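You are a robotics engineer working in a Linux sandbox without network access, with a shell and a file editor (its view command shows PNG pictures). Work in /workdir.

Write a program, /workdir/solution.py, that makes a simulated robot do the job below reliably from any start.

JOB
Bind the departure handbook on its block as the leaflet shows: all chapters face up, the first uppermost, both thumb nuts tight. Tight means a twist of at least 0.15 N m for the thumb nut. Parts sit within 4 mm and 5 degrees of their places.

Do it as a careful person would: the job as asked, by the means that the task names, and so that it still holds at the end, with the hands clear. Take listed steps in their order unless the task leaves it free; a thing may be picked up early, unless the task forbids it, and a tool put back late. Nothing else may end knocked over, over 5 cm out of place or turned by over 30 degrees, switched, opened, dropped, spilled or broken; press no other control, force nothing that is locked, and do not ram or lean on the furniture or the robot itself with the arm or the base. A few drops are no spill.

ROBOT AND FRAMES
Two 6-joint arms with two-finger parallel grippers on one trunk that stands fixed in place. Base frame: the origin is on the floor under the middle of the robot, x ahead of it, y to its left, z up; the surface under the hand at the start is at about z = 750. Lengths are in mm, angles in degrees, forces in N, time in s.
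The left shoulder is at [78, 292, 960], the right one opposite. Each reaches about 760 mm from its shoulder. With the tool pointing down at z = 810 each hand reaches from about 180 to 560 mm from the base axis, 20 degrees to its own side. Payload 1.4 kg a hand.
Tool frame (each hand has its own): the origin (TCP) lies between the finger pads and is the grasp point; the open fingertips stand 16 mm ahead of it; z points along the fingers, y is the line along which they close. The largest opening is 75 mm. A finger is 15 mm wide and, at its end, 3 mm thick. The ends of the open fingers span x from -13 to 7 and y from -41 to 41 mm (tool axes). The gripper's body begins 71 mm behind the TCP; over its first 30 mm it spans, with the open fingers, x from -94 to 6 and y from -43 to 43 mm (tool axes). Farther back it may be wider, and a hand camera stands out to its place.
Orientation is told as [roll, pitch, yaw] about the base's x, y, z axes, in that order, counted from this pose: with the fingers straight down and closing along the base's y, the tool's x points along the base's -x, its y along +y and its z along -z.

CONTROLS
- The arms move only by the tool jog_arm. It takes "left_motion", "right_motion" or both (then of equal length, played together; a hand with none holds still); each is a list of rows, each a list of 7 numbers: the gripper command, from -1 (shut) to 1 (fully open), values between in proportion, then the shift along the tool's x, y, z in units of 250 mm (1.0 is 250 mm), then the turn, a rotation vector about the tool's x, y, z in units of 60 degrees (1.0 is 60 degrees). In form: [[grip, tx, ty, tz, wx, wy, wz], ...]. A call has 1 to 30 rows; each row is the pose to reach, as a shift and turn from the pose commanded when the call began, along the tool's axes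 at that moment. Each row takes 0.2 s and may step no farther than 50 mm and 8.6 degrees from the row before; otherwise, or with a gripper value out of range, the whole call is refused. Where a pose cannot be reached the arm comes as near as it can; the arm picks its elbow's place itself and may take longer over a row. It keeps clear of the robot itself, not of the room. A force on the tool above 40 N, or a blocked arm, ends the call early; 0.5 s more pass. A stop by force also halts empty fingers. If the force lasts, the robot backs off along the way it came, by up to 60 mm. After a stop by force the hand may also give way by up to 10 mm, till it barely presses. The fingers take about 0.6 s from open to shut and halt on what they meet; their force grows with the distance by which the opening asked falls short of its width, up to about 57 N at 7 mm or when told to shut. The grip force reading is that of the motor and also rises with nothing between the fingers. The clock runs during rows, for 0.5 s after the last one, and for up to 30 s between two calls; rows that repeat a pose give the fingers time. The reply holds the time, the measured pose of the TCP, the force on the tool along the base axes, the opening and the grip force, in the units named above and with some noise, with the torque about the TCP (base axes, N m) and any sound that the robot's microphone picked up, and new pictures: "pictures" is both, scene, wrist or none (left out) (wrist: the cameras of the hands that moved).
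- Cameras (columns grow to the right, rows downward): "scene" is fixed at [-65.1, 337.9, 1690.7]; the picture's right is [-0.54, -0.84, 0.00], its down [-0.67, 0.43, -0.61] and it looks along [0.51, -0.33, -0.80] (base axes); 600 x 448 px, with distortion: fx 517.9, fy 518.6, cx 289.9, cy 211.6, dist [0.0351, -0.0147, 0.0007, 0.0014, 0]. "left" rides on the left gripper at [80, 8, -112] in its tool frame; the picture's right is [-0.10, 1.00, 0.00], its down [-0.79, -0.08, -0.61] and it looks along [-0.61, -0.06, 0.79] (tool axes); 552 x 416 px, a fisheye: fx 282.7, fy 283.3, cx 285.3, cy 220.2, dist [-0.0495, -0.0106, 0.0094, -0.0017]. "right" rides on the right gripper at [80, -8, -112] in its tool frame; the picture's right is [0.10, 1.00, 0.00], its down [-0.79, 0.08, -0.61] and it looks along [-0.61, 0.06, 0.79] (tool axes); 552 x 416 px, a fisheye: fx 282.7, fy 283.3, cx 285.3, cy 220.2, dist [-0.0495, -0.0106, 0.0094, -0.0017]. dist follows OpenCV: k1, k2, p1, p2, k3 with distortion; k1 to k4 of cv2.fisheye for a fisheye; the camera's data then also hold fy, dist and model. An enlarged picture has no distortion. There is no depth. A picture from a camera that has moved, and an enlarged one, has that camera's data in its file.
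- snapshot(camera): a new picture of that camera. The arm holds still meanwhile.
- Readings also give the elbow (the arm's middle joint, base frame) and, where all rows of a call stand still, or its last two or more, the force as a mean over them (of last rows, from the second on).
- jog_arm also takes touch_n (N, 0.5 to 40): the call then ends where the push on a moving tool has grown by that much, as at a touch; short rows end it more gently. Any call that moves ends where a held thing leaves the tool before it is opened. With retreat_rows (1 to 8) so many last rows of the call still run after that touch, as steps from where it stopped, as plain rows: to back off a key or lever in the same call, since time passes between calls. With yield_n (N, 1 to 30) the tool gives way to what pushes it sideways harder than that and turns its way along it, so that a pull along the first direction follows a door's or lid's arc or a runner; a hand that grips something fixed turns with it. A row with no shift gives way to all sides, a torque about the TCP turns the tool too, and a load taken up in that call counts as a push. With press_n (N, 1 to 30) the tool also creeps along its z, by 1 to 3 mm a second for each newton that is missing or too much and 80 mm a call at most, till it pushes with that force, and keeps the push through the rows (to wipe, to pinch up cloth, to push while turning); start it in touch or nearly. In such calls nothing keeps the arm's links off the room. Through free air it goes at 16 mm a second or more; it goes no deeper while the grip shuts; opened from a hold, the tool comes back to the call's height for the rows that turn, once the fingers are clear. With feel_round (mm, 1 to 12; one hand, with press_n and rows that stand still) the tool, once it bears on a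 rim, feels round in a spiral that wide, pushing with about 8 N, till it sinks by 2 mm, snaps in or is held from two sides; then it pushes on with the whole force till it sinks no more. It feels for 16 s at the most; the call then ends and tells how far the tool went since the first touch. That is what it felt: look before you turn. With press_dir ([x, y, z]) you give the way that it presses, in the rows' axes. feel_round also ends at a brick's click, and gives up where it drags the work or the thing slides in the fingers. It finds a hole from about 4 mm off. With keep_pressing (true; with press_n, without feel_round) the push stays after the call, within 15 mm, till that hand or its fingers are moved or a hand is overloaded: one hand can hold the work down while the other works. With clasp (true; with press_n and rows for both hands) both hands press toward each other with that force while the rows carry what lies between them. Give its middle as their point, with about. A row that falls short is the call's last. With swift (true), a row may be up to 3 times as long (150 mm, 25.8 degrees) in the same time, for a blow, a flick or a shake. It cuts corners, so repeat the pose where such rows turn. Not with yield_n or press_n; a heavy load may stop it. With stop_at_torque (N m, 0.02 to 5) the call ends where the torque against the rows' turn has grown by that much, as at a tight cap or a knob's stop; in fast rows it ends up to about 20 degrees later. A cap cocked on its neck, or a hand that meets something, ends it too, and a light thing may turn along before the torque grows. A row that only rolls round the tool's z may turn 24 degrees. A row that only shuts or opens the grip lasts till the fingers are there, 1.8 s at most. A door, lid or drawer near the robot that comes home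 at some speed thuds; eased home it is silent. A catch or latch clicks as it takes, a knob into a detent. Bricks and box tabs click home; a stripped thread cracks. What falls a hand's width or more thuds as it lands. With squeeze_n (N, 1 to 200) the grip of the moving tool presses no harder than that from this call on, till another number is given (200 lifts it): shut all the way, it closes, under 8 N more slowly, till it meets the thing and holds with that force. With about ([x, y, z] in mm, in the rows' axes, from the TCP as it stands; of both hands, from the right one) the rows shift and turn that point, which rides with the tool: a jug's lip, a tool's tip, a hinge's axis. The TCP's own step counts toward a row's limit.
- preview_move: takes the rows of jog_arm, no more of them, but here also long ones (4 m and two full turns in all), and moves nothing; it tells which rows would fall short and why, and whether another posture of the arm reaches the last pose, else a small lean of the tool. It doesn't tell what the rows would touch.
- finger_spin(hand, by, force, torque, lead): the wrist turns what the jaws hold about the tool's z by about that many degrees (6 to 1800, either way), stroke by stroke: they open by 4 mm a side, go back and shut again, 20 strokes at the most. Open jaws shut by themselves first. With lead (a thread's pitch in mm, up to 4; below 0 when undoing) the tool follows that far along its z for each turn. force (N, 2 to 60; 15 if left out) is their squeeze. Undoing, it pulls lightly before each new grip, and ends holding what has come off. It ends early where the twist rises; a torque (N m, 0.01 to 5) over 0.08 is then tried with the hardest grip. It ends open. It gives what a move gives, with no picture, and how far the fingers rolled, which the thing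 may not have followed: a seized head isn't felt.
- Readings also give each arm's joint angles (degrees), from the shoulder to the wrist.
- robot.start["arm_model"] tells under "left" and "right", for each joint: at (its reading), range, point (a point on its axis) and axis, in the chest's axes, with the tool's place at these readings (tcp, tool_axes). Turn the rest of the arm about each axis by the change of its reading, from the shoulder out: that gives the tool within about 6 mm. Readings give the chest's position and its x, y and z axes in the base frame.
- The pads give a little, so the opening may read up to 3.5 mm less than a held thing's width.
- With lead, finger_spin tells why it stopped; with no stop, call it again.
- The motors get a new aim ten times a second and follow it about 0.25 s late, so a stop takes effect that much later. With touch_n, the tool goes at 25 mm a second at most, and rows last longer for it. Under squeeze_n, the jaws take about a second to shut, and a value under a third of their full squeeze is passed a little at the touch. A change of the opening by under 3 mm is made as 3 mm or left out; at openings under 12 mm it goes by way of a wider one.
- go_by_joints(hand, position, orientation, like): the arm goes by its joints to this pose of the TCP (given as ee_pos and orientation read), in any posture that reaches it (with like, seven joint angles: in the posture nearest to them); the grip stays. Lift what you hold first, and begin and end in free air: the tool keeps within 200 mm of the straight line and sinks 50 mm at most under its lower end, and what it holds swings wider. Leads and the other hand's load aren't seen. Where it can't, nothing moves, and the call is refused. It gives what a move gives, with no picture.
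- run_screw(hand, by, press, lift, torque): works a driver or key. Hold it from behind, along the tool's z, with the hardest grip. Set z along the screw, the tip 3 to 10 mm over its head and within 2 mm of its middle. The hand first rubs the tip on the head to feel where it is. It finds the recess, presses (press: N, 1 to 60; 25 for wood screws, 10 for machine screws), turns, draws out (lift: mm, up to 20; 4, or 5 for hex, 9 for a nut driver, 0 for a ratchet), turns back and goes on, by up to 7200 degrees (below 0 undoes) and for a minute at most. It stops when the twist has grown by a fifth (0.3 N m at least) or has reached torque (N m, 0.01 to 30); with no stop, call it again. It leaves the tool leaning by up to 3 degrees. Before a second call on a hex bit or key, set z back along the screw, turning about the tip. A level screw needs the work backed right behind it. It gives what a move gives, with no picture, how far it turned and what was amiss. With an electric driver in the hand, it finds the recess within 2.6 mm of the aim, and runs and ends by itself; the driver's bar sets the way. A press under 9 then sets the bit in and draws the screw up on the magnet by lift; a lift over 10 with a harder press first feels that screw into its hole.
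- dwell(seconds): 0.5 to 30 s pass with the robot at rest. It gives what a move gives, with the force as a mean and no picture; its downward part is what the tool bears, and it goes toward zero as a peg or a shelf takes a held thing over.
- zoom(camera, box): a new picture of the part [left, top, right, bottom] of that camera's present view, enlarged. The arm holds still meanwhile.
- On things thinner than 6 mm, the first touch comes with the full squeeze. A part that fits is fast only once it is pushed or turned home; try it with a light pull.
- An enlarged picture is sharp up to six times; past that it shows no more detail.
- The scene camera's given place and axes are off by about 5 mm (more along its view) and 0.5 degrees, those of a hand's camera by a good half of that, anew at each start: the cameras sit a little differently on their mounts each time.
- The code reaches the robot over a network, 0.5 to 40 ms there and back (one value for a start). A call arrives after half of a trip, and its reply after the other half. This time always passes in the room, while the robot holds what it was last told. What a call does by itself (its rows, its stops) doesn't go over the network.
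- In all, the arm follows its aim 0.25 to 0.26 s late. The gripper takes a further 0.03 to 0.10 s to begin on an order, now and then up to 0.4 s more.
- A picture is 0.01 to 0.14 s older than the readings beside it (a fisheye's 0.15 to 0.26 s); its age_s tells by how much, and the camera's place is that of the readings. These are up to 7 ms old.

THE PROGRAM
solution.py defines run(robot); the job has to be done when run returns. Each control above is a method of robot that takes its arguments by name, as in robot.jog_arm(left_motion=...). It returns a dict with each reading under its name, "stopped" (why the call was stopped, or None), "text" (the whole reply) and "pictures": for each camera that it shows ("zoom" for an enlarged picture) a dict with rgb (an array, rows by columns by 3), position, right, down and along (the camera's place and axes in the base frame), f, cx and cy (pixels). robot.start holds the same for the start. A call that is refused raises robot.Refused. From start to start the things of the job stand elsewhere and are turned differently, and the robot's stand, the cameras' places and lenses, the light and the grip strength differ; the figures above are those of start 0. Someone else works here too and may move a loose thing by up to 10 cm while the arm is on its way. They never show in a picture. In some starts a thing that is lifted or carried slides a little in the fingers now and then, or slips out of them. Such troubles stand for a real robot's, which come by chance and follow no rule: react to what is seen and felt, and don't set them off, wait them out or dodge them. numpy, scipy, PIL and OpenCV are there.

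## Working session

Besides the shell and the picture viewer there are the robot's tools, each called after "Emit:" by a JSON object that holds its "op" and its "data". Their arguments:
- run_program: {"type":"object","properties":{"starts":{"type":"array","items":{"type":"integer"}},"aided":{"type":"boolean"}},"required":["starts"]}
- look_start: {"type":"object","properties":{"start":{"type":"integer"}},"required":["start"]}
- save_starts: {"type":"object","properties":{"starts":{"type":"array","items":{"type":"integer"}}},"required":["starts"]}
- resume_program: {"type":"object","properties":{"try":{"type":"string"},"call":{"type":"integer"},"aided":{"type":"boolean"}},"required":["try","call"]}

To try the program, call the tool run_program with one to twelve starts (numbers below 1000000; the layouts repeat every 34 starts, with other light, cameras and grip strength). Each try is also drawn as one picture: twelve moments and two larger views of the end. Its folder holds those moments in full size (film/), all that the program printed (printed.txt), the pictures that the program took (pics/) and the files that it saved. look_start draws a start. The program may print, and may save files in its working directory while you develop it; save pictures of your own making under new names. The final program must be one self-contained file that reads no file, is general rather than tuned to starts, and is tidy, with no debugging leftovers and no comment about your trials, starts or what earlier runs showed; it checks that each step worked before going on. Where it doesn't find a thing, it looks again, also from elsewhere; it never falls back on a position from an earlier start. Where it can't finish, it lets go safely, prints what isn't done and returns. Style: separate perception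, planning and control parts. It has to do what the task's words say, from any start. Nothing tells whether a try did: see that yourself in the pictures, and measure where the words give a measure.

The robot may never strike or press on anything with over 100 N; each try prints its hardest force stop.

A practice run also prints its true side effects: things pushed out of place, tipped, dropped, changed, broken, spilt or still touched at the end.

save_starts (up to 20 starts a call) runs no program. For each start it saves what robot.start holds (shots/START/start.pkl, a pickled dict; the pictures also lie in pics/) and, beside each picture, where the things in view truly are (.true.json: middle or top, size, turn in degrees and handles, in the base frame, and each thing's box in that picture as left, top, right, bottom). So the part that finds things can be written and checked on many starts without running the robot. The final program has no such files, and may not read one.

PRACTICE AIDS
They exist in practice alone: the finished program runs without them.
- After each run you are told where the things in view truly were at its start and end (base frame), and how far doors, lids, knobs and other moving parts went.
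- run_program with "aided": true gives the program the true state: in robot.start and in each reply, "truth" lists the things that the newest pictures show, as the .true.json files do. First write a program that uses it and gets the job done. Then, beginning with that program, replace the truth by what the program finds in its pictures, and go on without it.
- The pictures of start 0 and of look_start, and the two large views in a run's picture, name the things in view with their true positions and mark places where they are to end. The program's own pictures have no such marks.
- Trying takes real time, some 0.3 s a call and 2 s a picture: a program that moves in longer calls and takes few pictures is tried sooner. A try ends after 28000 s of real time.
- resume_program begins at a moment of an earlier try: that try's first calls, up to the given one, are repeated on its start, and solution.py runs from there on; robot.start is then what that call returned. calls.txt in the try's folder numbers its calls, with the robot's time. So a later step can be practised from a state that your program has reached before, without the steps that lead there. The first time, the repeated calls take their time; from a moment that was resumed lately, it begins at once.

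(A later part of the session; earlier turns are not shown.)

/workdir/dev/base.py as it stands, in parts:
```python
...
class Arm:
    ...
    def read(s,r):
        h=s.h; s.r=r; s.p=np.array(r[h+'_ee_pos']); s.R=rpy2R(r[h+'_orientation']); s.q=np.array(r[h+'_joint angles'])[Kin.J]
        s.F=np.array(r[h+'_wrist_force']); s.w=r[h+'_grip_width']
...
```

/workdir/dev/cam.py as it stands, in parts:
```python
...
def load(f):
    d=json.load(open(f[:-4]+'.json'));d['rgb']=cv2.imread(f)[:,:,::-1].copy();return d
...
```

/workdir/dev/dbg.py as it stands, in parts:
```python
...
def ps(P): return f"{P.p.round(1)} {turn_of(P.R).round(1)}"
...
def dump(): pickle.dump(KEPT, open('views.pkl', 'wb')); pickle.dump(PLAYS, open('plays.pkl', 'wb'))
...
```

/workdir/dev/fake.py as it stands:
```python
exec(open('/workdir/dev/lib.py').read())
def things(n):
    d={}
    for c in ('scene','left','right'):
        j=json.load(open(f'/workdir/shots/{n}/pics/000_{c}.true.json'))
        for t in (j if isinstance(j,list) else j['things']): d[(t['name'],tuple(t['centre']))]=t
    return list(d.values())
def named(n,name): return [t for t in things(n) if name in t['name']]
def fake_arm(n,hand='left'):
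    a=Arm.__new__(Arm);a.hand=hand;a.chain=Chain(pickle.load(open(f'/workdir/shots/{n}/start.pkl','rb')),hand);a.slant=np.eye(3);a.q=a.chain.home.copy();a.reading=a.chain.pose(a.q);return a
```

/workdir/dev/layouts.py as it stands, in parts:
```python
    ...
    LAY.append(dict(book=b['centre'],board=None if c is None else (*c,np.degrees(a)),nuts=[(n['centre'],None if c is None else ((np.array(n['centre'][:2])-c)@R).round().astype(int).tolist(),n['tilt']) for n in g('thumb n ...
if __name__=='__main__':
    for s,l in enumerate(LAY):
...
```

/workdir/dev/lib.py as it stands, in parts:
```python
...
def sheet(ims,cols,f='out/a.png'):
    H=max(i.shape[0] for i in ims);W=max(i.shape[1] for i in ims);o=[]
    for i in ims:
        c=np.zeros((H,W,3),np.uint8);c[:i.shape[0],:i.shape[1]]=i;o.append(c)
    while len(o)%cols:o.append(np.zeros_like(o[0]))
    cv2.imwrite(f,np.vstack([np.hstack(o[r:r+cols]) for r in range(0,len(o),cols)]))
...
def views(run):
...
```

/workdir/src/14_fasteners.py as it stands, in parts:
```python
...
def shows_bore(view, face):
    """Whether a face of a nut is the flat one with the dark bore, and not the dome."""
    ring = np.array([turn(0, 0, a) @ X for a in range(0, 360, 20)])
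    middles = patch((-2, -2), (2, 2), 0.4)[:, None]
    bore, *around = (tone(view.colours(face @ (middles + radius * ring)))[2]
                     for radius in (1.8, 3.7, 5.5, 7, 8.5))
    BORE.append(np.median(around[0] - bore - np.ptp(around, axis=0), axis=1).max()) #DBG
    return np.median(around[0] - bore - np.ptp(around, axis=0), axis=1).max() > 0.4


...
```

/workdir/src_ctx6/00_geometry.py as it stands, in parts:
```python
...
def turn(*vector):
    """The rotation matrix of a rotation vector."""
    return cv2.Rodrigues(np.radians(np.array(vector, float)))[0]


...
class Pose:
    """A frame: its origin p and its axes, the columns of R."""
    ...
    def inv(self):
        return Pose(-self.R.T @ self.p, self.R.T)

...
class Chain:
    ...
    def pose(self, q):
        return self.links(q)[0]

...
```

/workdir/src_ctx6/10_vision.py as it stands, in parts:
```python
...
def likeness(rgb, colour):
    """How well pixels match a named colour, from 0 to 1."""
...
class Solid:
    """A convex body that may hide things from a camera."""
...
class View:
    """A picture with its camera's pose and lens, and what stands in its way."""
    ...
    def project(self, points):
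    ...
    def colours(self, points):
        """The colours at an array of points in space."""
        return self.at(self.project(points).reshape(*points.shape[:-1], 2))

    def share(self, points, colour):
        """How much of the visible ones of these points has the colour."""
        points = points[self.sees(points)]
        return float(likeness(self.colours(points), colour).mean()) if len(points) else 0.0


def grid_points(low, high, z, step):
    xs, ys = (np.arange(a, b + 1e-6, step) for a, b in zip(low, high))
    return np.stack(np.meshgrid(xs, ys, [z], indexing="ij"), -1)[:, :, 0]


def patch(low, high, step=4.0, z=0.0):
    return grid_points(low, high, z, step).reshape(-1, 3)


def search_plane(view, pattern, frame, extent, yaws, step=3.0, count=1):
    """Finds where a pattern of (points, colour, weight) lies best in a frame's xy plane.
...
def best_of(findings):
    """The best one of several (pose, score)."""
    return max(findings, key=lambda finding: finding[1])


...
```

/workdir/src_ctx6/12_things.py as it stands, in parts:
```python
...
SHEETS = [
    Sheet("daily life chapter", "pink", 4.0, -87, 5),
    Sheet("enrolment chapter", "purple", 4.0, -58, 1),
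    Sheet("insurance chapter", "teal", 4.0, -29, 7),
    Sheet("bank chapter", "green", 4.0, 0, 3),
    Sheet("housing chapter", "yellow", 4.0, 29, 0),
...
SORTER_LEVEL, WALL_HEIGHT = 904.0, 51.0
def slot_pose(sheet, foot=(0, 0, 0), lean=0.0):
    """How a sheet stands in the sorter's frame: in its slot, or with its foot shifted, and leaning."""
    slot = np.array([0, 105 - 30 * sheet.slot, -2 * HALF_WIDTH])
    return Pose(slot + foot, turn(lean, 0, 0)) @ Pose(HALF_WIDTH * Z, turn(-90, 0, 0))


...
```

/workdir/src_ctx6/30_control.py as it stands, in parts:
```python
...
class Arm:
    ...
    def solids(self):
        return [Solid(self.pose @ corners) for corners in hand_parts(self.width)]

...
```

```bash
cd /workdir && cat > dev/t34.py <<'E'
exec(open('/workdir/dev/fake.py').read())
for s in (12,13,25):
    V=views(f'037_start{s}');P=pickle.load(open(f'runs/037_start{s}/plays.pkl','rb'));a=fake_arm(s)
    for i,v in enumerate(V):
        if v.tag=='nut' and v.model=='fisheye' and (i+1==len(V) or V[i+1].tag!='nut'):
            nut=V[i-1].n['S'];print(s,nut.p,v.project(nut.p))
            h,aims,q,k=[p for p in P if p[3]<=i][-1]
            print(aims[-12:].round(1),q,ps(a.chain.pose(q)),ps(a.chain.pose(aims[-1])))
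print(a.chain.low,a.chain.high)
E
python3 dev/t34.py
```

```text
12 [427.58 433.16 764.19] [[286.89 192.43]]
[[-36.3  41.7  75.9  74.7  61.3  54.2]
 [-37.7  42.   76.8  74.5  59.4  59.1]
 [-39.2  42.2  77.8  74.3  57.4  64. ]
 [-38.7  43.5  79.7  71.1  58.3  63.3]
 [-38.7  44.8  81.7  67.9  58.3  63.3]
 [-38.7  46.4  83.   64.9  58.3  63.3]
 [-38.7  48.   84.4  61.9  58.3  63.3]
 [-38.7  50.   85.2  59.1  58.3  63.3]
 [-38.7  51.4  85.7  57.2  58.3  63.3]
 [-38.7  52.   86.   56.3  58.3  63.3]
 [-38.7  52.   86.   56.3  58.3  63.3]
 [-38.7  52.   86.   56.3  58.3  63.3]] [-38.8   50.62  84.85  57.78  59.1   62.01] [425.5 441.1 808.1] [123.8 -95.9  38.7] [423.9 436.2 796.8] [123.9 -93.3  38.9]
13 [447.02 337.25 764.35] [[283.31 200.19]]
[[-17.   48.2  59.1  85.8  69.2  31. ]
 [-18.6  49.4  58.9  86.9  67.1  34.6]
 [-20.2  50.6  58.7  87.8  65.   38.2]
 [-19.4  53.8  57.6  86.8  67.5  38.6]
 [-19.3  56.9  56.5  86.8  67.9  38.9]
 [-19.2  60.1  55.1  85.8  68.3  39.2]
 [-19.   63.4  53.6  85.7  68.6  39.5]
 [-19.   65.6  53.5  84.2  68.7  39.6]
 [-19.1  67.2  53.5  83.   68.8  39.7]
 [-19.2  67.8  53.7  82.6  68.7  39.5]
 [-19.2  67.8  53.7  82.6  68.7  39.5]
 [-19.2  67.8  53.7  82.6  68.7  39.5]] [-19.36  66.51  54.13  84.22  67.88  38.79] [448.7 343.  808.9] [  78.7 -128.2   23.4] [451.8 344.7 796.9] [  79.4 -128.9   22.3]
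25 [407.99 354.88 761.05] [[294.04 168.26]]
[[ -8.3  27.5  81.4  66.1  92.9  26.6]
 [-10.   26.   84.9  64.9  92.8  31.7]
 [-11.6  24.5  88.4  63.8  92.8  36.8]
 [-11.3  28.4  91.2  59.9  93.6  36.1]
 [-11.3  29.3  94.1  56.1  93.6  36.1]
 [-11.3  30.8  96.3  52.5  93.6  36.1]
 [-11.3  32.2  98.5  48.8  93.6  36.1]
 [-11.3  34.1 100.1  45.3  93.6  36.1]
 [-11.3  35.5 101.2  42.8  93.6  36.1]
 [-11.3  36.  101.7  41.7  93.6  36.1]
 [-11.3  36.  101.7  41.7  93.6  36.1]
 [-11.3  36.  101.7  41.7  93.6  36.1]] [-11.11  34.57 100.98  42.54  93.7   35.41] [412.8 354.  801.9] [-70.1 162.8   5. ] [407.4 353.3 790.6] [-71.9 163.6   5.3]
[-148.  -88.    2.  -88.    2. -118.] [173. 118. 175.  88. 178. 118.]
```

```bash
cd /workdir && sed -i 's/axis=1).max() > 0.4$/axis=1).max() > 0.3/' src/14_fasteners.py && sed -n 76,280p src/12_things.py; grep -n "class Camera" src/*.py; ls src
```

```text
def sorter_model(stances):
    """The outlines of the sheets that stand in the sorter."""
    solids = [Solid(frame @ box_corners(*box)) for frame, *box in sorter_boxes(stances)]

    def model(eye):
        edges = Edges()
        edges.solids = solids
        for sheet, pose in stances.items():
            edges.include(outline_model(sheet, pose.inv @ eye), pose)
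        return edges

    return model


def find_sorter(view, stances, near, extent=(260, 300)):
    pattern = []
    for sheet, pose in stances.items():
        edge = patch((-100, 0), (100, 0)) + Y * pose.p[1]
        beside = np.vstack([edge + 9 * Y, edge - 9 * Y, edge[:8] - 38 * X, edge[-8:] + 38 * X])
        pattern += [(edge, sheet.colour, 1.0), (beside, sheet.colour, -0.7)]
    frame = Pose([*near[:2], SORTER_LEVEL])
    places = search_plane(view, pattern, frame, extent, range(-36, 37, 3), count=3)
    model = sorter_model(stances)
    return best_of(fit_edges(view, model, guess, (24, 16, 10, 6, 3), (20, 15, 12, 3, 3, 4))
                   for guess, _ in places)


def find_stance(view, sheet, sorter):
    """How a sheet stands in its slot or, after a fall, leans on the slot's walls or beside them."""
    def fit(guess, spread):
        return fit_edges(view, partial(outline_model, sheet), sorter @ guess, (24, 16, 10, 6, 3), spread)

    others = {other: pose for other, pose in waiting(sheet).items() if other is not sheet}
    view = view.behind((sorter @ frame, *box) for frame, *box in sorter_boxes(others))
    seen, support = fit(slot_pose(sheet), (2, 1, 2, 1.5, 1, 0.3))
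    if support < 0.7:
        guesses = [slot_pose(sheet, WALL_HEIGHT * Z, lean) for lean in range(-54, 55, 12)]
        guesses += [slot_pose(sheet, y * Y, lean) for y in (-15, 15) for lean in (-8, 8)]
        fallen = best_of(fit(guess, (10, 4, 6, 6, 4, 2)) for guess in guesses)
        if fallen[1] > max(0.55, support + 0.15):
            seen, support = fallen
    return sorter.inv @ seen, support


def cover_model(eye):
    """The back cover with the dark gap around it."""
    edges, corner = Edges(), np.array([HALF_LENGTH + 0.7, HALF_WIDTH + 0.7, 0.01])
    edges.outline(-corner, corner, eye, "navy")
    return edges


def find_book(view, tops, near, extent=(260, 300)):
    """The book on its block, by one of the sheets that may lie on top; None is the back cover."""
    findings = []
    for top in tops:
        model, place = (face_model(top), place_of(top)) if top else (cover_model, Pose())
        frame = Pose([*near[:2], BOOK_LEVEL]) @ place
        guess, _ = search_plane(view, face_pattern(top or FRONT), frame, extent, range(-40, 41, 5))[0]
        seen, support = fit_edges(view, model, guess, (24, 14, 8, 4, 3), (15, 15, 12, 3, 3, 4))
        findings.append((seen @ place.inv, support))
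    return best_of(findings)


def face_pattern(sheet):
    around = patch((-119, -88), (119, 88), 3)
    x, y = around[:, 0], around[:, 1]
    inside = (np.abs(x) < HALF_LENGTH) & (np.abs(y) < HALF_WIDTH)
    if sheet.tab is None:
        return [(around[inside], sheet.colour, 1.0), (around[~inside], sheet.colour, -0.7)]
    header, band = x > PAGE_CORNER[0], y > PAGE_CORNER[1]
    parts = [(inside & header, 1.0), (inside & band, 0.7), (inside & ~header & ~band, -0.7),
             (~inside, -1.0)]
    return [(around[part], sheet.colour, weight) for part, weight in parts]


def face_model(sheet):
    """The edges of a sheet that lies face up: outline, page and holes."""
    half, colour = sheet.thickness / 2, sheet.colour

    def model(eye):
        edges = Edges()
        edges.outline(*sheet_boxes(sheet)[0], eye, colour, 4.0)
        if sheet.tab is not None:
            edges.keep((edges.rows[:, 0, :2] > np.add(PAGE_CORNER, 1.5)).any(1))
            corner = (*PAGE_CORNER, half)
            edges.line(corner, (-HALF_LENGTH, PAGE_CORNER[1], half), Y, colour)
            edges.line(corner, (PAGE_CORNER[0], -HALF_WIDTH, half), X, colour)
        for hole in HOLES:
            near = np.degrees(np.arctan2(*(eye - hole)[1::-1]))
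            edges.arc(hole + half * Z, HOLE_RADIUS, near + np.arange(-80, 81, 20), 1, colour)
        return edges

    return model


def find_face(view, sheet, guess):
    """A sheet that is held face up, near a guessed pose or, failing that, farther around it."""
    model, pattern, spread = face_model(sheet), face_pattern(sheet), (10, 10, 10, 4, 4, 3)
    found = fit_edges(view, model, guess, (12, 7, 4, 3), spread)
    for extent, yaws, levels in ((30, range(-12, 13, 3), range(-18, 19, 9)),
                                 (80, range(-30, 31, 3), range(-50, 31, 10))):
        if found[1] > 0.8:
            break
        places = [search_plane(view, pattern, guess.shifted(level * Z), (extent, extent), yaws)[0]
                  for level in levels]
        places.sort(key=lambda place: -place[1])
        found = best_of([found] + [fit_edges(view, model, place, (18, 12, 7, 4, 3), spread)
                                   for place, _ in places[:3]])
    return found


def find_tip(view, frame, tip, extent=4.0):
    """Where the tip of a post is that is expected near a point of a level frame."""
    shifts = patch((-extent, -extent), (extent, extent), 0.15)
    away = unit((tip - frame.inv @ view.pose.p) * (1, 1, 0))
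    normals = np.array([turn(0, 0, a) @ away for a in [*range(-90, 91, 10)] + [-90, 90] * 7])
    axis = tip - np.outer(np.r_[[1] * 19, np.repeat(np.arange(2.0, 9), 2)], Z)
    inside, outside = (view.colours(frame @ (shifts[:, None] + axis + radius * normals))
                       for radius in (POST_RADIUS - 0.3, POST_RADIUS + 0.45))
    change = np.linalg.norm(inside - outside, axis=2)
    greyer = tone(outside)[1] - tone(inside)[1]
    score = (change / (change + 25) + greyer).mean(1)
    return tip + shifts[score.argmax()], score.max()


def find_posts(view, book, by_span=True):
    """The book's pose as the two tips seen close up bear it out; their span may give the distance."""
    tips, scores = zip(*(find_tip(view, book, tip) for tip in TIPS))
    span, middle = tips[1] - tips[0], np.mean(tips, 0)
    farther = np.ptp(TIPS[:, 0]) / np.linalg.norm(span) - 1
    if by_span:
        middle += farther * (middle - book.inv @ view.pose.p)
    seen = Pose(middle, turn_onto(X, span)) @ Pose(-TIPS.mean(0))
    return book @ seen, min(scores) * (abs(farther) < 0.035)


# The outline of a finger as its camera sees it, from its inner face (tool axes).
FINGER = np.array([[-41.7, 1.7, -25], [-7.1, 0, 14.3], [5.9, 0, 14.3], [5.9, 2.7, 14.3],
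                   [5.8, 7.5, -12.3], [5.6, 19.2, -40]])


def find_fingers(view, tool, width):
    edges = Edges()
    for side in (-1, 1):
        corners = (FINGER + Y * width / 2) * [1, side, 1]
        for a, b, inward in zip(corners, corners[1:], [side * Y, side * Y, -Z, -side * Y, -side * Y]):
            edges.line(a, b, inward, "black", 2.0 if inward[1] else 0.8)
    return fit_edges(view, lambda eye: edges, tool, (16, 10, 6, 4), (3, 3, 3, 0.3, 0.3, 0.3))


def white_balance(view):
    """The gains that make the table's top grey."""
    points = patch((220, -500), (620, 560), 10, TABLE)
    rgb = view.at(view.project(points[view.sees(points)]))
    plain = rgb[(np.ptp(rgb, axis=1) < 0.3 * rgb.max(1)) & (rgb.mean(1) > 80)]
    return plain.mean() / np.median(plain, axis=0) if len(plain) > 50 else np.ones(3)


class Camera:
    """A hand's camera, with its colour cast and its true place on the gripper."""

    def __init__(self, robot, arm):
        self.robot, self.arm = robot, arm
        self.mount, self.balance, self.calibrated = Pose(), np.ones(3), False
        self.picture = robot.start["pictures"][arm.hand]
        self.place = arm.pose.inv @ self._view(self.picture).pose
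        self.last = self._view(self.picture)

    def _view(self, picture):
        correction = self.arm.pose @ self.mount @ self.arm.reading.inv
        return View(picture, correction, self.balance, self.arm.solids())

    def look(self):
        self.picture = self.robot.snapshot(camera=self.arm.hand)["pictures"][self.arm.hand]
        self.last = self._view(self.picture)
        keep(self.last) #DBG
        return self.last

    def close_up(self, points, margin=12):
        """An enlarged picture around points of the last view."""
        pixels = self.last.project(points)
        size = np.array(self.last.rgb.shape[1::-1])
        low = np.clip(pixels.min(0) - margin, 0, size - 2 * margin)
        high = np.clip(pixels.max(0) + margin, 2 * margin, size)
        reply = self.robot.zoom(camera=self.arm.hand, box=[int(v) for v in (*low, *high)])
        keep(self._view(reply["pictures"]["zoom"])) #DBG
        return self._view(reply["pictures"]["zoom"])

    def calibrate(self):
        """Takes the colour cast from the table and the mount's error from the open fingers."""
        self.balance = self.balance * white_balance(self.look())
        view = self._view(self.picture)
        view.solids = []
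        seen, support = find_fingers(view, self.arm.pose, self.arm.width)
        if support > 0.6:
            self.mount, self.calibrated = seen.inv @ self.arm.pose @ self.mount, True
        dbg("calibrate", self.arm.hand, self.balance, ps(self.mount), support) #DBG
        self.last = self._view(self.picture)
        return self.last


src/12_things.py:236:class Camera:
00_geometry.py
10_vision.py
12_things.py
14_fasteners.py
20_planning.py
22_planning.py
30_control.py
34_stack.py
38_clamp.py
40_job.py
```

```bash
cd /workdir; echo ----; cat dev/drop.py dev/drop2.py dev/quick.py; cat dev/sum.sh; grep -h -B2 -A1 "held thing" runs/0[23]*/log.txt | cut -c1-170 | head -60
```

```text
----
# lets each sheet fall once during the lift
import random
def HOOK(robot, S, C, steps):
    dropped=set(); arm=S.arm; move=arm.move; take=S.take_sheet
    rnd=random.Random(int(robot.start['left_ee_pos'][0]*10))
    def take_sheet(sheet):
        def lift(*goals, **k):
            if k.get('step')==16 and sheet not in dropped and sheet.colour in DROP:
                dropped.add(sheet)
                path=arm.path_through(goals,16,5);n=rnd.randint(5,8)
                arm.follow(path[:n]);arm.set_opening(7);arm.wait(1);dbg('DROPPED',sheet.colour,n)
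                raise Trouble('dropped')
            return move(*goals, **k)
        arm.move=lift
        try: take(sheet)
        finally: arm.move=move
    S.take_sheet=take_sheet
    return steps[:LAST]
DROP=('pink','purple','green');LAST=5
# lets the strip and the nuts fall during the lift
import random
def HOOK(robot, S, C, steps):
    arm=C.arm;rnd=random.Random(int(robot.start['left_ee_pos'][0]*10))
    S.watch_book();C.cover=S.book@place_of(FRONT)
    def fall(name):
        h=rnd.uniform(40,110)
        arm.move(leaning(arm,arm.pose.shifted(h*Z)),step=16);arm.set_opening(arm.width+5);arm.wait(1)
        arm.set_opening(60);r=robot.snapshot(camera='left')
        dbg('DROPPED',name,round(h),[(t['centre'],t['yaw'],t['tilt']) for t in truth(r,name)])
    for k in range(8):
        try:
            if k<4:C.take_strip();fall('strip')
            else:C.fetch_nut();fall('nut')
        except Trouble as t:
            dbg('TROUBLE',t);C.recover()
    return []
QUICK=100
#!/bin/bash
# sum.sh run-prefix : short digest of each try's log
for d in /workdir/runs/$1*; do echo "## $(basename $d)  real $(grep ===== $d/log.txt | tail -1 | awk '{print $NF}')s  aligns $(grep -c '^align [0-9]' $d/log.txt) dips $(grep -c '^down [0-9]' $d/log.txt) DOWN $(grep -c ^DOWN $d/log.txt) strokes $(grep -c '^stroke [0-9]' $d/log.txt)"
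python3 - $d/log.txt <<'PY'
import sys,re
m={}
for l in open(sys.argv[1]):
    w=l.split()
    k='cover' if len(w)>1 and w[1]=='cover' else w[0]
    if ']' not in w[-1] and k in('sorter','book','posts','lies','cover','strip','held','seated','calibrate'):m[k]=min(m.get(k,9),float(w[-1]))
    if 'bias' in w:m['face']=min(m.get('face',9),float(w[w.index('bias')-1]))
    if k=='nut' and 'yaw' in w:m['nut']=min(m.get('nut',9),float(w[w.index('yaw')-1]))
print(' min support',' '.join(f'{k} {v}' for k,v in m.items()))
print(' twists',' '.join(l.split()[1] if l.startswith('tighten') else '|' for l in open(sys.argv[1]) if l.startswith('tighten') or 'thumb nut' in l and '=====' in l))
PY
grep -E "REPLY|TROUBLE" $d/log.txt | grep -v "torque grew" | cut -c1-130 | uniq | head -8; done
stroke cover [503.8 109.5 845.1] [-0.1 -0.4 -3.9] 0.74
shut 23.9 [-0.4 1.3 -1.4] [-0.3 0.1 0. ]
REPLY 614.5 stopped in row 13 (left hand): the held thing left the tool; the commanded pose is now the measured one
TROUBLE the left arm was stopped: stopped in row 13 (left hand): the held thing left the tool; the commanded pose is now the measured one
arrive cover [501.1 111.7 843.2] [-0.3 -0. -4.3] 0.74
--
trim [-2.5 0.2 -4.3 0.2 0.5 -0.4] [0. 0.44 0.24 -0. 0. -0.5 ] [0.03 0.35 0.35 0.12 -0.04 -0.57]
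shut 24.2 [-0.5 0.5 -1.1] [-0.1 0.1 0.1]
REPLY 639.6 stopped in row 12 (left hand): the held thing left the tool; the commanded pose is now the measured one
TROUBLE the left arm was stopped: stopped in row 12 (left hand): the held thing left the tool; the commanded pose is now the measured one
arrive cover [500.8 111.5 842.6] [-0. -0. -4.3] 0.86
--
seated [-0.1 -0.9 1.6] [1.7 -0.1 -0. ] 0.89
shut 24.4 [0.6 0.2 -2.2] [-0. 0.1 -0.2]
REPLY 662.1 stopped in row 11 (left hand): the held thing left the tool; the commanded pose is now the measured one
TROUBLE the left arm was stopped: stopped in row 11 (left hand): the held thing left the tool; the commanded pose is now the measured one
arrive cover [500.4 112.4 842.7] [0. -0. -4.4] 0.76
--
seated [-0.2 -0.7 1.3] [1.7 0. -0. ] 0.83
shut 24.4 [0.3 -0.1 -0.5] [-0.1 0.1 -0.2]
REPLY 684.0 stopped in row 12 (left hand): the held thing left the tool; the commanded pose is now the measured one
TROUBLE the left arm was stopped: stopped in row 12 (left hand): the held thing left the tool; the commanded pose is now the measured one
arrive cover [500.5 111.6 842.8] [0.1 0.1 -4.4] 0.76
--
trim [0. -0.3 -2.4 -0. 0.1 -0.2] [0. 0.35 -0. -0.21 -0.07 -0.26] [-0.02 0.4 -0.02 -0.3 -0.45 -0.51]
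shut 24.4 [0.5 -0.3 -1.1] [-0. 0.3 0.2]
REPLY 708.3 stopped in row 10 (left hand): the held thing left the tool; the commanded pose is now the measured one
TROUBLE the left arm was stopped: stopped in row 10 (left hand): the held thing left the tool; the commanded pose is now the measured one
--
sorter [472.9 -352.8 900.9] [-0.2 -0.2 4.4] 0.83 [0. -0. -0.3] [0.2 0.1 0. ] 0.92
shut 3.4 [-0.5 0. -0.4]
REPLY 201.2 stopped in row 6 (right hand): the held thing left the tool; the commanded pose is now the measured one
TROUBLE the right arm was stopped: stopped in row 6 (right hand): the held thing left the tool; the commanded pose is now the measured one
posts [0.2 -0.4 -0.8] [0. 0. 0.1] 1.18
--
sorter [460.1 -148.9 901. ] [0.6 0.3 0.2] 0.95 [0. 0. 0.] [0.1 0. 0. ] 0.97
shut 2.3 [-1. -1.2 -1.9]
REPLY 397.9 stopped in row 6 (right hand): the held thing left the tool; the commanded pose is now the measured one
TROUBLE the right arm was stopped: stopped in row 6 (right hand): the held thing left the tool; the commanded pose is now the measured one
posts [0.2 -0.3 -0.4] [0. 0. 0.] 1.18
--
trim [1.8 0.7 2.1 0.2 -0.4 -0.2] [0. -0.33 0. -0.25 0.21 0. ] [0.12 -0.35 -0.08 -0.14 0.57 0.01]
shut 24.5 [0. -0.2 0.2] [0.2 -0.1 -0.1]
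REPLY 849.6 stopped in row 12 (left hand): the held thing left the tool; the commanded pose is now the measured one
TROUBLE the left arm was stopped: stopped in row 12 (left hand): the held thing left the tool; the commanded pose is now the measured one
arrive cover [401.4 219.1 842.7] [-0.1 0.1 -3.6] 0.76
--
sorter [405.5 -305. 903.8] [0.2 -0.1 -10.7] 0.74 [0. -0.2 0.5] [0.1 0. 0.1] 0.66
shut 3.2 [-0.8 -1.1 0. ]
REPLY 170.8 stopped in row 6 (right hand): the held thing left the tool; the commanded pose is now the measured one
TROUBLE the right arm was stopped: stopped in row 6 (right hand): the held thing left the tool; the commanded pose is now the measured one
posts [-0.2 -0.3 -0.4] [0. 0. 0.1] 1.21
--
sorter [483.9 -251.3 910.2] [-0.2 -0. 15.4] 0.87 [0. -0. -0.3] [0. -0. -0.] 0.84
shut 3.4 [1.6 0. 0.7]
REPLY 274.1 stopped in row 6 (right hand): the held thing left the tool; the commanded pose is now the measured one
TROUBLE the right arm was stopped: stopped in row 6 (right hand): the held thing left the tool; the commanded pose is now the measured one
posts [-0.3 -0.3 -0.4] [0. 0. 0.] 1.0
--
trim [-0.6 -1.7 -1.8 0. 0.1 0. ] [-0.23 0.29 0. 0. 0. -0.19] [-0.18 0.11 0.01 -0.01 0.02 -0.22]
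```

```bash
cd /workdir && cat > dev/t35.py <<'E'
exec(open('/workdir/dev/lib.py').read())
import os,re
D=[]
for d in sorted(glob.glob('runs/0[23]*_start*')):
    if not os.path.exists(d+'/views.pkl'):continue
    L=[l for l in open(d+'/log.txt') if l.startswith('sorter')]
    if not L:continue
    try:V=views(os.path.basename(d))
    except Exception as e:continue
    if V[0].tag!='locate':continue
    n=np.array(re.findall(r'-?\d+\.?\d*',L[0]),float)
    v=V[0];D.append((os.path.basename(d),dict(rgb=v.rgb,p=v.pose.p,R=v.pose.R,focal=v.focal,centre=v.centre,model=v.model,dist=v.dist,solids=[s.faces for s in v.solids]),n,[l for l in open(d+'/log.txt') if l.startswith('calibrate')][0]))
pickle.dump(D,open('/tmp/sorterviews.pkl','wb'));print(len(D),[d[0] for d in D]);print(D[0][3])
sheet([np.uint8(d[1]['rgb'][:,:,::-1]) for d in D[-24::4]],3)
E
python3 dev/t35.py
```

```text
37 ['026_start33', '029_start35', '029_start45', '029_start5', '029_start54', '029_start61', '029_start65', '030_start36', '030_start37', '030_start38', '030_start41', '030_start43', '030_start48', '030_start49', '030_start52', '030_start55', '030_start66', '030_start69', '030_start95', '031_start10', '031_start49', '031_start55', '031_start6', '031_start66', '031_start8', '035_start100', '035_start39', '035_start51', '035_start53', '035_start58', '035_start60', '035_start64', '035_start79', '035_start83', '035_start88', '035_start89', '035_start99']
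calibrate right [0.94 0.98 0.99] [0.2 1.8 1.2] [0. -0. -0.1] 0.95
```

View /workdir/out/a.png

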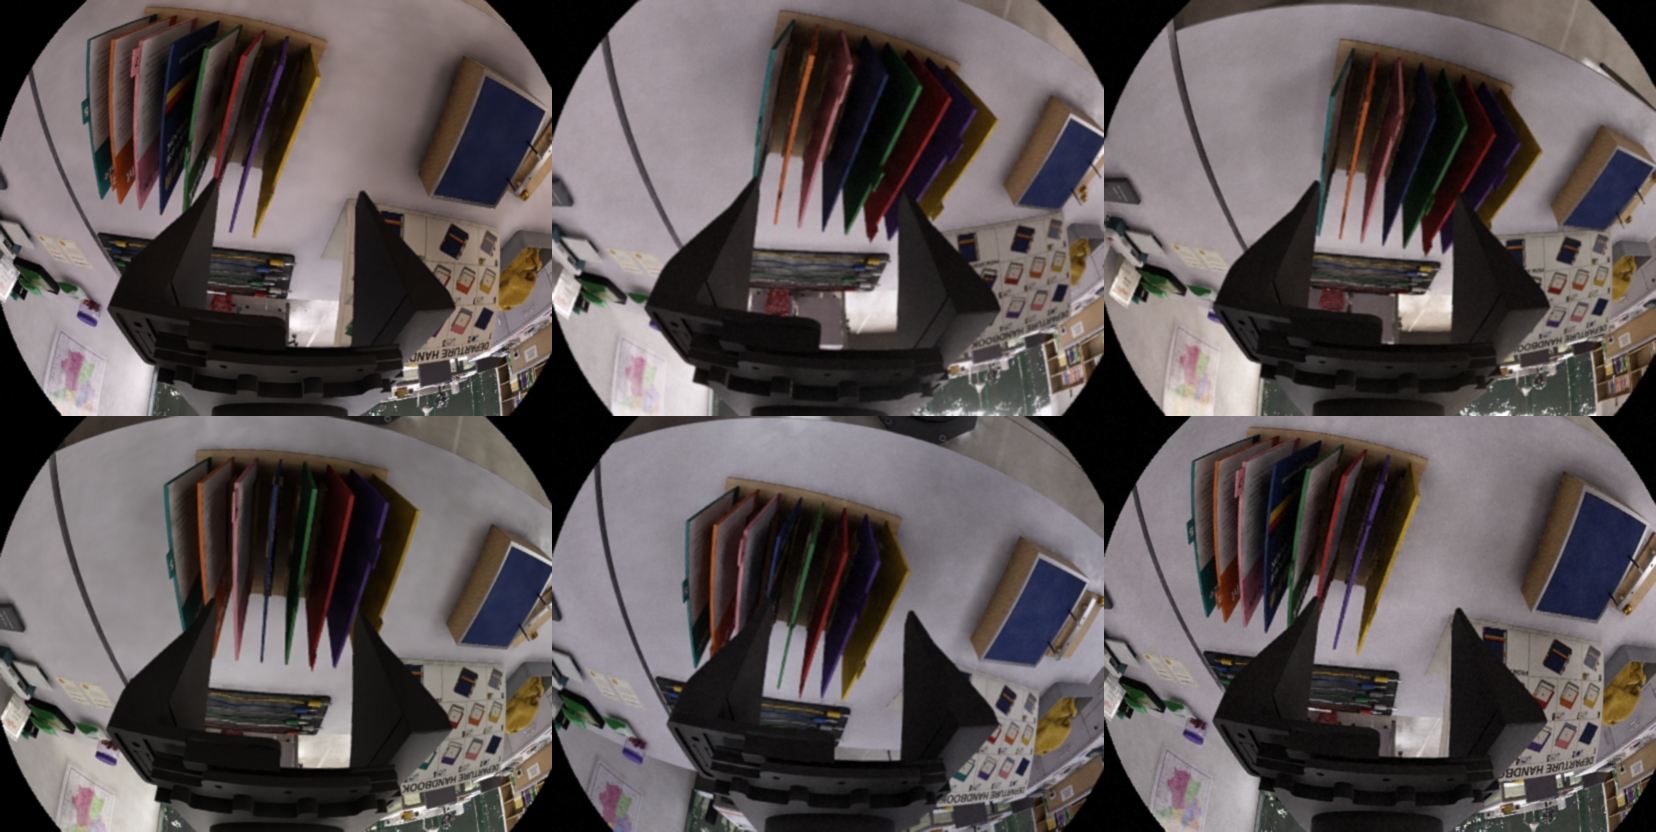

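```bash
cd /workdir && cat > dev/t36.py <<'E'
exec(open('/workdir/dev/lib.py').read())
import re
D=pickle.load(open('/tmp/sorterviews.pkl','rb'))
def mk(d,cal):
    b=np.array(re.findall(r'-?\d+\.?\d*',cal)[:3],np.float32)
    v=View.__new__(View);v.rgb=d['rgb']*b;v.pose=Pose(d['p'],d['R']);v.focal=d['focal'];v.centre=d['centre'];v.model=d['model'];v.dist=d['dist'];v.solids=[]
    for f in d['solids']:
        s=Solid.__new__(Solid);s.faces=f;v.solids.append(s)
    return v
def pat(sheet):
    edge = patch((-100, 0), (100, 0))
    beside = np.vstack([edge + 9 * Y, edge - 9 * Y, edge[:8] - 38 * X, edge[-8:] + 38 * X])
    return [(edge, sheet.colour, 1.0), (beside, sheet.colour, -0.7)]
if __name__=='__main__':
  for name,d,n,cal in D:
    v=mk(d,cal);S=Pose(n[:3],turn(*n[3:6]));t=time.time()
    r=[search_plane(v,pat(s),Pose([460,-250,SORTER_LEVEL]),(160,300),range(-36,37,3))[0] for s in SHEETS]
    print(name[4:],n[6],[int((S.inv@p.p)[1]-slot_pose(s).p[1]) for (p,_),s in zip(r,SHEETS)],round(min(x[1] for x in r),2),round(time.time()-t,1))
E
python3 dev/t36.py
```

```text
start33 0.8 [90, 0, 244, 0, -3, 4, 0, 8] 0.19 0.8
start35 0.79 [-4, -9, 2, -6, -14, 0, -97, -1] 0.3 0.8
start45 0.76 [-5, -1, -5, -7, -1, -7, -1, 291] 0.26 0.8
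start5 0.83 [-3, -20, 0, -5, -11, 0, -15, -2] 0.41 0.8
start54 0.8 [-11, -26, 0, 1, -14, -5, -101, -5] 0.35 0.8
start61 0.79 [-4, -4, -1, -1, -7, -4, -1, -1] 0.4 0.8
start65 0.8 [0, -3, 3, -2, -3, 2, -8, 0] 0.3 0.8
start36 0.81 [-1, -4, -1, -4, -4, -4, -4, -1] 0.51 0.8
start37 0.77 [0, -4, 1, 0, -6, 0, -2, 2] 0.45 0.8
start38 0.72 [-11, -10, 188, -9, -19, 3, -8, -7] 0.19 0.8
start41 0.81 [5, 2, 10, 2, 2, 5, 2, 4] 0.4 0.8
start43 0.73 [1, -4, 1, 0, -8, 3, -6, 255] 0.19 0.8
start48 0.78 [0, 3, 3, 0, -2, 3, -15, 0] 0.27 0.8
start49 0.82 [3, 0, 7, 2, -2, 4, 1, 5] 0.46 0.8
start52 0.85 [3, -13, 0, 2, -16, 2, 2, 3] 0.23 0.8
start55 0.71 [-5, -21, 0, -10, -20, 0, -21, -4] 0.27 0.9
start66 0.77 [0, 0, -3, 0, 0, -2, 0, 267] 0.33 0.9
start69 0.73 [-8, -27, -3, -11, -22, -5, -21, -8] 0.37 0.9
start95 0.72 [-1, -1, -2, 1, -1, -4, 1, 1] 0.42 0.9
start10 0.74 [-1, -5, 6, -5, -10, 0, -3, 280] 0.28 0.9
start49 0.82 [3, 0, 7, 1, -2, 5, 1, 6] 0.46 0.9
start55 0.7 [-5, -24, 0, -10, -20, 0, -98, -4] 0.28 0.9
start6 0.75 [0, 2, -8, -2, 0, 0, 0, 396] 0.25 0.9
start66 0.75 [0, 0, -2, 0, 0, -2, 0, 263] 0.32 0.9
start8 0.8 [0, 0, 1, 0, -5, 0, 2, 3] 0.41 0.9
start100 0.82 [1, -1, -1, -1, -1, -1, -1, 262] 0.37 0.9
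start39 0.78 [-6, -23, 1, -7, -16, 0, -18, -4] 0.38 0.9
start51 0.79 [-5, -5, 0, -3, -6, 0, -96, -1] 0.37 0.9
start53 0.76 [-10, -2, -7, -4, -4, -8, -2, -3] 0.29 0.8
start58 0.81 [-13, 2, 1, 3, 3, -1, 0, 273] 0.36 0.9
start60 0.78 [1, -4, 2, 0, -5, 0, -4, 0] 0.33 0.9
start64 0.76 [1, -14, 0, -2, -2, 0, -96, 0] 0.33 0.9
start79 0.82 [6, 5, 6, 4, 5, 3, 4, 387] 0.3 0.9
start83 0.85 [3, -1, 7, 0, -6, 4, 1, 3] 0.44 0.9
start88 0.77 [-1, -16, 1, -1, -4, -2, -101, -1] 0.36 0.9
start89 0.62 [-8, -24, -1, -10, -23, -3, -18, -7] 0.29 0.9
start99 0.8 [0, 0, 0, 0, -3, 2, -5, 0] 0.29 0.9
```

```bash
cd /workdir && cat > dev/t37.py <<'E'
__name__='x'
exec(open('/workdir/dev/t36.py').read())
from scipy.optimize import linear_sum_assignment
T=[s.slot for s in SHEETS];o=[]
for name,d,n,cal in D:
    view=mk(d,cal);S=Pose(n[:3],turn(*n[3:6]));t=time.time()
    row,_=best_of(search_plane(view,pat(s),Pose([460,-250,SORTER_LEVEL]),(260,300),range(-36,37,3))[0] for s in SHEETS)
    ys=np.arange(225,-226,-3)
    scores = np.array([[sum(weight * view.share(row @ (points + y * Y), colour) for points, colour, weight in pat(sh)) for y in ys] for sh in SHEETS])
    options=[];wrong=[]
    for first in range(len(ys)-70):
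        table=scores[:,first:first+80:10]
        a,b=linear_sum_assignment(table,maximize=True);options.append((list(b),table[a,b].sum()))
        for k in range(8):
            t2=table.copy();t2[k,T[k]]=-9;a,b=linear_sum_assignment(t2,maximize=True);wrong.append(t2[a,b].sum())
    b,sc=best_of(options)
    o.append(f"{name[9:]}:{int(b==T)} {sc:.1f} m{sc-max(wrong):.2f}")
print(' | '.join(o),round(time.time()-t,1))
E
python3 dev/t37.py
```

```text
33:1 3.2 m0.11 | 35:0 2.5 m0.00 | 45:0 4.5 m0.00 | 5:0 3.7 m0.00 | 54:0 3.1 m0.00 | 61:1 5.0 m0.16 | 65:1 5.6 m0.56 | 36:1 6.2 m0.63 | 37:0 4.9 m0.00 | 38:1 4.8 m0.30 | 41:1 5.0 m0.31 | 43:0 3.2 m0.00 | 48:1 5.2 m0.43 | 49:0 4.2 m0.00 | 52:1 6.0 m0.69 | 55:0 2.4 m0.00 | 66:1 5.4 m0.51 | 69:0 3.0 m0.00 | 95:1 6.1 m0.56 | 10:0 3.4 m0.00 | 49:0 4.2 m0.00 | 55:0 2.3 m0.00 | 6:1 5.4 m0.29 | 66:1 5.7 m0.48 | 8:1 4.5 m0.56 | 100:1 5.6 m0.63 | 39:0 2.6 m0.00 | 51:1 4.5 m0.34 | 53:1 4.8 m0.19 | 58:1 5.3 m0.41 | 60:1 5.8 m0.61 | 64:1 5.6 m0.60 | 79:1 5.1 m0.45 | 83:1 4.0 m0.08 | 88:1 4.7 m0.28 | 89:0 2.3 m0.00 | 99:1 4.4 m0.43 2.0
```

```bash
cd /workdir && cat > dev/t37.py <<'E'
__name__='x'
exec(open('/workdir/dev/t36.py').read())
from scipy.optimize import linear_sum_assignment
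T=[s.slot for s in SHEETS];o=[]
def assign(view,row,reach):
    ys=np.arange(105+reach,-106-reach,-3)
    scores = np.array([[sum(weight * view.share(row @ (points + y * Y), colour) for points, colour, weight in pat(sh)) for y in ys] for sh in SHEETS])
    options=[];wrong=[]
    for first in range(len(ys)-70):
        table=scores[:,first:first+80:10]
        a,b=linear_sum_assignment(table,maximize=True);options.append((list(b),table[a,b].sum()))
        for k in range(8):
            t2=table.copy();t2[k,T[k]]=-9;a,b=linear_sum_assignment(t2,maximize=True);wrong.append(t2[a,b].sum())
    b,sc=best_of(options);return b,sc,sc-max(wrong)
for name,d,n,cal in D:
    view=mk(d,cal);S=Pose(n[:3],turn(*n[3:6]));t=time.time()
    e=[search_plane(view,pat(s),Pose([460,-250,SORTER_LEVEL]),(260,300),range(-36,37,3))[0][0] for s in SHEETS]
    row=Pose(np.median([p.p for p in e],0),turn(0,0,np.median([p.yaw for p in e])))
    b,sc,m=assign(view,row,75);b2,sc2,m2=assign(view,S,0)
    o.append(f"{name[9:]}:{int(b==T)} {sc:.1f} m{m:.2f} {sc2:.1f} m{m2:.2f}")
print(' | '.join(o),round(time.time()-t,1))
E
python3 dev/t37.py
```

```text
33:1 3.4 m0.13 3.3 m0.11 | 35:0 2.5 m0.00 5.9 m1.18 | 45:0 4.4 m0.00 2.2 m0.00 | 5:0 3.9 m0.00 6.2 m1.33 | 54:0 3.3 m0.00 2.0 m0.00 | 61:1 5.1 m0.17 2.7 m0.00 | 65:1 4.4 m0.03 1.8 m0.00 | 36:1 5.9 m0.65 3.8 m0.25 | 37:1 5.1 m0.37 6.7 m1.38 | 38:1 5.9 m0.73 0.3 m0.00 | 41:1 5.8 m0.06 3.9 m0.03 | 43:1 3.9 m0.14 5.8 m1.02 | 48:1 4.9 m0.04 4.7 m0.51 | 49:0 4.5 m0.00 5.8 m0.96 | 52:1 5.9 m0.42 4.0 m0.01 | 55:0 2.4 m0.00 4.2 m0.22 | 66:1 5.6 m0.50 6.3 m1.01 | 69:0 3.0 m0.00 0.5 m0.00 | 95:1 6.0 m0.63 6.5 m1.11 | 10:0 4.0 m0.00 1.6 m0.00 | 49:0 4.5 m0.00 5.6 m0.84 | 55:0 2.5 m0.00 4.4 m0.27 | 6:1 6.3 m0.35 5.0 m0.30 | 66:1 5.7 m0.48 6.3 m1.09 | 8:1 5.4 m0.17 6.4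 m1.42 | 100:1 5.8 m0.66 6.5 m1.24 | 39:0 2.7 m0.00 3.9 m0.12 | 51:1 4.3 m0.15 3.8 m0.00 | 53:1 5.4 m0.27 2.3 m0.00 | 58:1 4.4 m0.36 3.9 m0.03 | 60:1 5.4 m0.58 3.4 m0.00 | 64:1 5.9 m0.54 5.7 m1.10 | 79:1 5.7 m0.40 0.9 m0.00 | 83:0 4.2 m0.00 6.3 m1.06 | 88:1 5.3 m0.40 6.2 m1.37 | 89:0 2.5 m0.00 2.3 m0.00 | 99:1 5.3 m0.54 5.0 m0.51 2.1
```

```bash
cd /workdir && cat > dev/t38.py <<'E'
__name__='x'
exec(open('/workdir/dev/t36.py').read())
import os
T=np.array([s.slot for s in SHEETS]);o=[];ims=[]
if not os.path.exists('/tmp/rows.pkl'):
    R=[]
    for name,d,n,cal in D:
        view=mk(d,cal)
        e=[search_plane(view,pat(s),Pose([460,-250,SORTER_LEVEL]),(260,300),range(-36,37,3))[0][0] for s in SHEETS]
        R.append((np.median([p.p for p in e],0),np.median([p.yaw for p in e])))
    pickle.dump(R,open('/tmp/rows.pkl','wb'))
R=pickle.load(open('/tmp/rows.pkl','rb'))
for (name,d,n,cal),(p,yaw) in zip(D,R):
    view=mk(d,cal);row=Pose(p,turn(0,0,yaw));S=Pose(n[:3],turn(*n[3:6]))
    rgb = view.colours(row @ grid_points((-110, -170), (110, 170), 0, 1.0))
    y=np.array([cv2.GaussianBlur(likeness(rgb,s.colour).mean(0),(0,0),3).argmax() for s in SHEETS])
    gaps=-np.diff(y[np.argsort(T)])
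    o.append(f"{name[9:]}:{gaps.min()} ({(S.inv@row).p[0]:.0f},{(S.inv@row).p[1]:.0f},{(S.inv@row).yaw:.0f})")
    if gaps.min()<10:ims.append(np.uint8(np.clip(rgb[:,:,::-1]*1.4,0,255)));o[-1]+=str(y[np.argsort(T)])
print(' | '.join(o));sheet(ims[:8],4)
E
python3 dev/t38.py
```

```text
33:-55 (-9,44,1)[227 200 171 141 117 172  54  25] | 35:23 (-18,-33,1) | 45:25 (-6,25,0) | 5:24 (-14,-4,1) | 54:24 (-25,-39,1) | 61:26 (-2,-2,2) | 65:17 (-24,-2,0) | 36:27 (-5,-3,-0) | 37:27 (1,2,1) | 38:27 (9,16,0) | 41:27 (-1,4,0) | 43:27 (-17,25,-0) | 48:27 (-15,1,1) | 49:26 (-8,4,0) | 52:27 (-17,1,0) | 55:24 (-26,-8,-1) | 66:27 (3,30,1) | 69:24 (-21,-12,1) | 95:27 (-4,1,2) | 10:25 (-29,25,1) | 49:26 (-8,4,0) | 55:25 (-26,-33,-1) | 6:27 (-15,29,-0) | 66:28 (-1,30,1) | 8:23 (-14,1,3) | 100:28 (-4,29,0) | 39:23 (-10,-6,1) | 51:25 (-18,-34,2) | 53:28 (-2,-3,-1) | 58:27 (-28,31,1) | 60:19 (-19,1,2) | 64:-64 (1,-29,-0)[299 271 148 212 185 154 124  94] | 79:25 (-12,35,0) | 83:25 (-1,2,3) | 88:-61 (-12,-32,1)[298 270 148 209 185 152 125  97] | 89:24 (-27,-9,0) | 99:19 (-23,-0,0)
```

View /workdir/out/a.png

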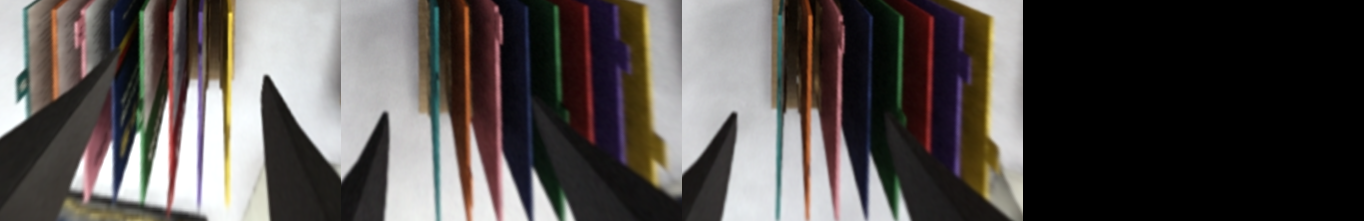

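```bash
cd /workdir && cat > dev/t39.py <<'E'
__name__='x'
exec(open('/workdir/dev/t36.py').read())
from scipy.optimize import linear_sum_assignment
T=np.array([s.slot for s in SHEETS]);o=[]
R=pickle.load(open('/tmp/rows.pkl','rb'))
for (name,d,n,cal),(p,yaw) in zip(D,R):
    view=mk(d,cal);row=Pose(p,turn(0,0,yaw));S=Pose(n[:3],turn(*n[3:6]))
    edge=patch((-100,0),(100,0))
    P=np.array([[view.share(row@(edge+y*Y),s.colour) for y in range(180,-181,-1)] for s in SHEETS])
    P=cv2.dilate(P,np.ones((1,15)))
    options=[];wrong=[]
    for first in range(0,150,2):
        table=P[:,first:first+240:30]
        a,b=linear_sum_assignment(table,maximize=True);options.append(((list(b),first),table[a,b].sum()))
        for k in range(8):
            t2=table.copy();t2[k,T[k]]=-9;a,b=linear_sum_assignment(t2,maximize=True);wrong.append(t2[a,b].sum())
    (b,first),sc=best_of(options);m=sc-max(wrong)
    o.append(f"{name[9:]}:{int(b==list(T))} {sc:.1f} m{m:.2f}"+(str(P[[0,6]][:,[first+150,first+60]].ravel()) if m<0.4 else ''))
print(' | '.join(o))
E
python3 dev/t39.py
```

```text
33:1 7.0 m0.77 | 35:1 7.0 m0.86 | 45:1 7.4 m0.68 | 5:1 7.3 m0.97 | 54:1 7.2 m0.77 | 61:1 7.1 m0.76 | 65:1 7.4 m0.85 | 36:1 7.9 m0.95 | 37:1 7.7 m0.93 | 38:1 7.4 m0.80 | 41:1 7.9 m0.96 | 43:1 6.7 m0.57 | 48:1 7.7 m0.94 | 49:1 7.7 m0.82 | 52:1 7.7 m0.85 | 55:1 6.6 m0.77 | 66:1 7.1 m0.69 | 69:1 6.9 m0.88 | 95:1 7.4 m0.77 | 10:1 6.8 m0.64 | 49:1 7.6 m0.79 | 55:1 6.7 m0.82 | 6:1 7.2 m0.48 | 66:1 7.2 m0.68 | 8:1 6.8 m0.88 | 100:1 7.7 m0.92 | 39:1 7.0 m0.91 | 51:1 6.9 m0.77 | 53:1 7.5 m0.56 | 58:1 6.4 m0.47 | 60:1 6.9 m0.63 | 64:1 8.0 m0.99 | 79:1 7.0 m0.60 | 83:1 6.8 m0.78 | 88:1 7.6 m0.93 | 89:1 6.2 m0.65 | 99:1 7.5 m0.89
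```

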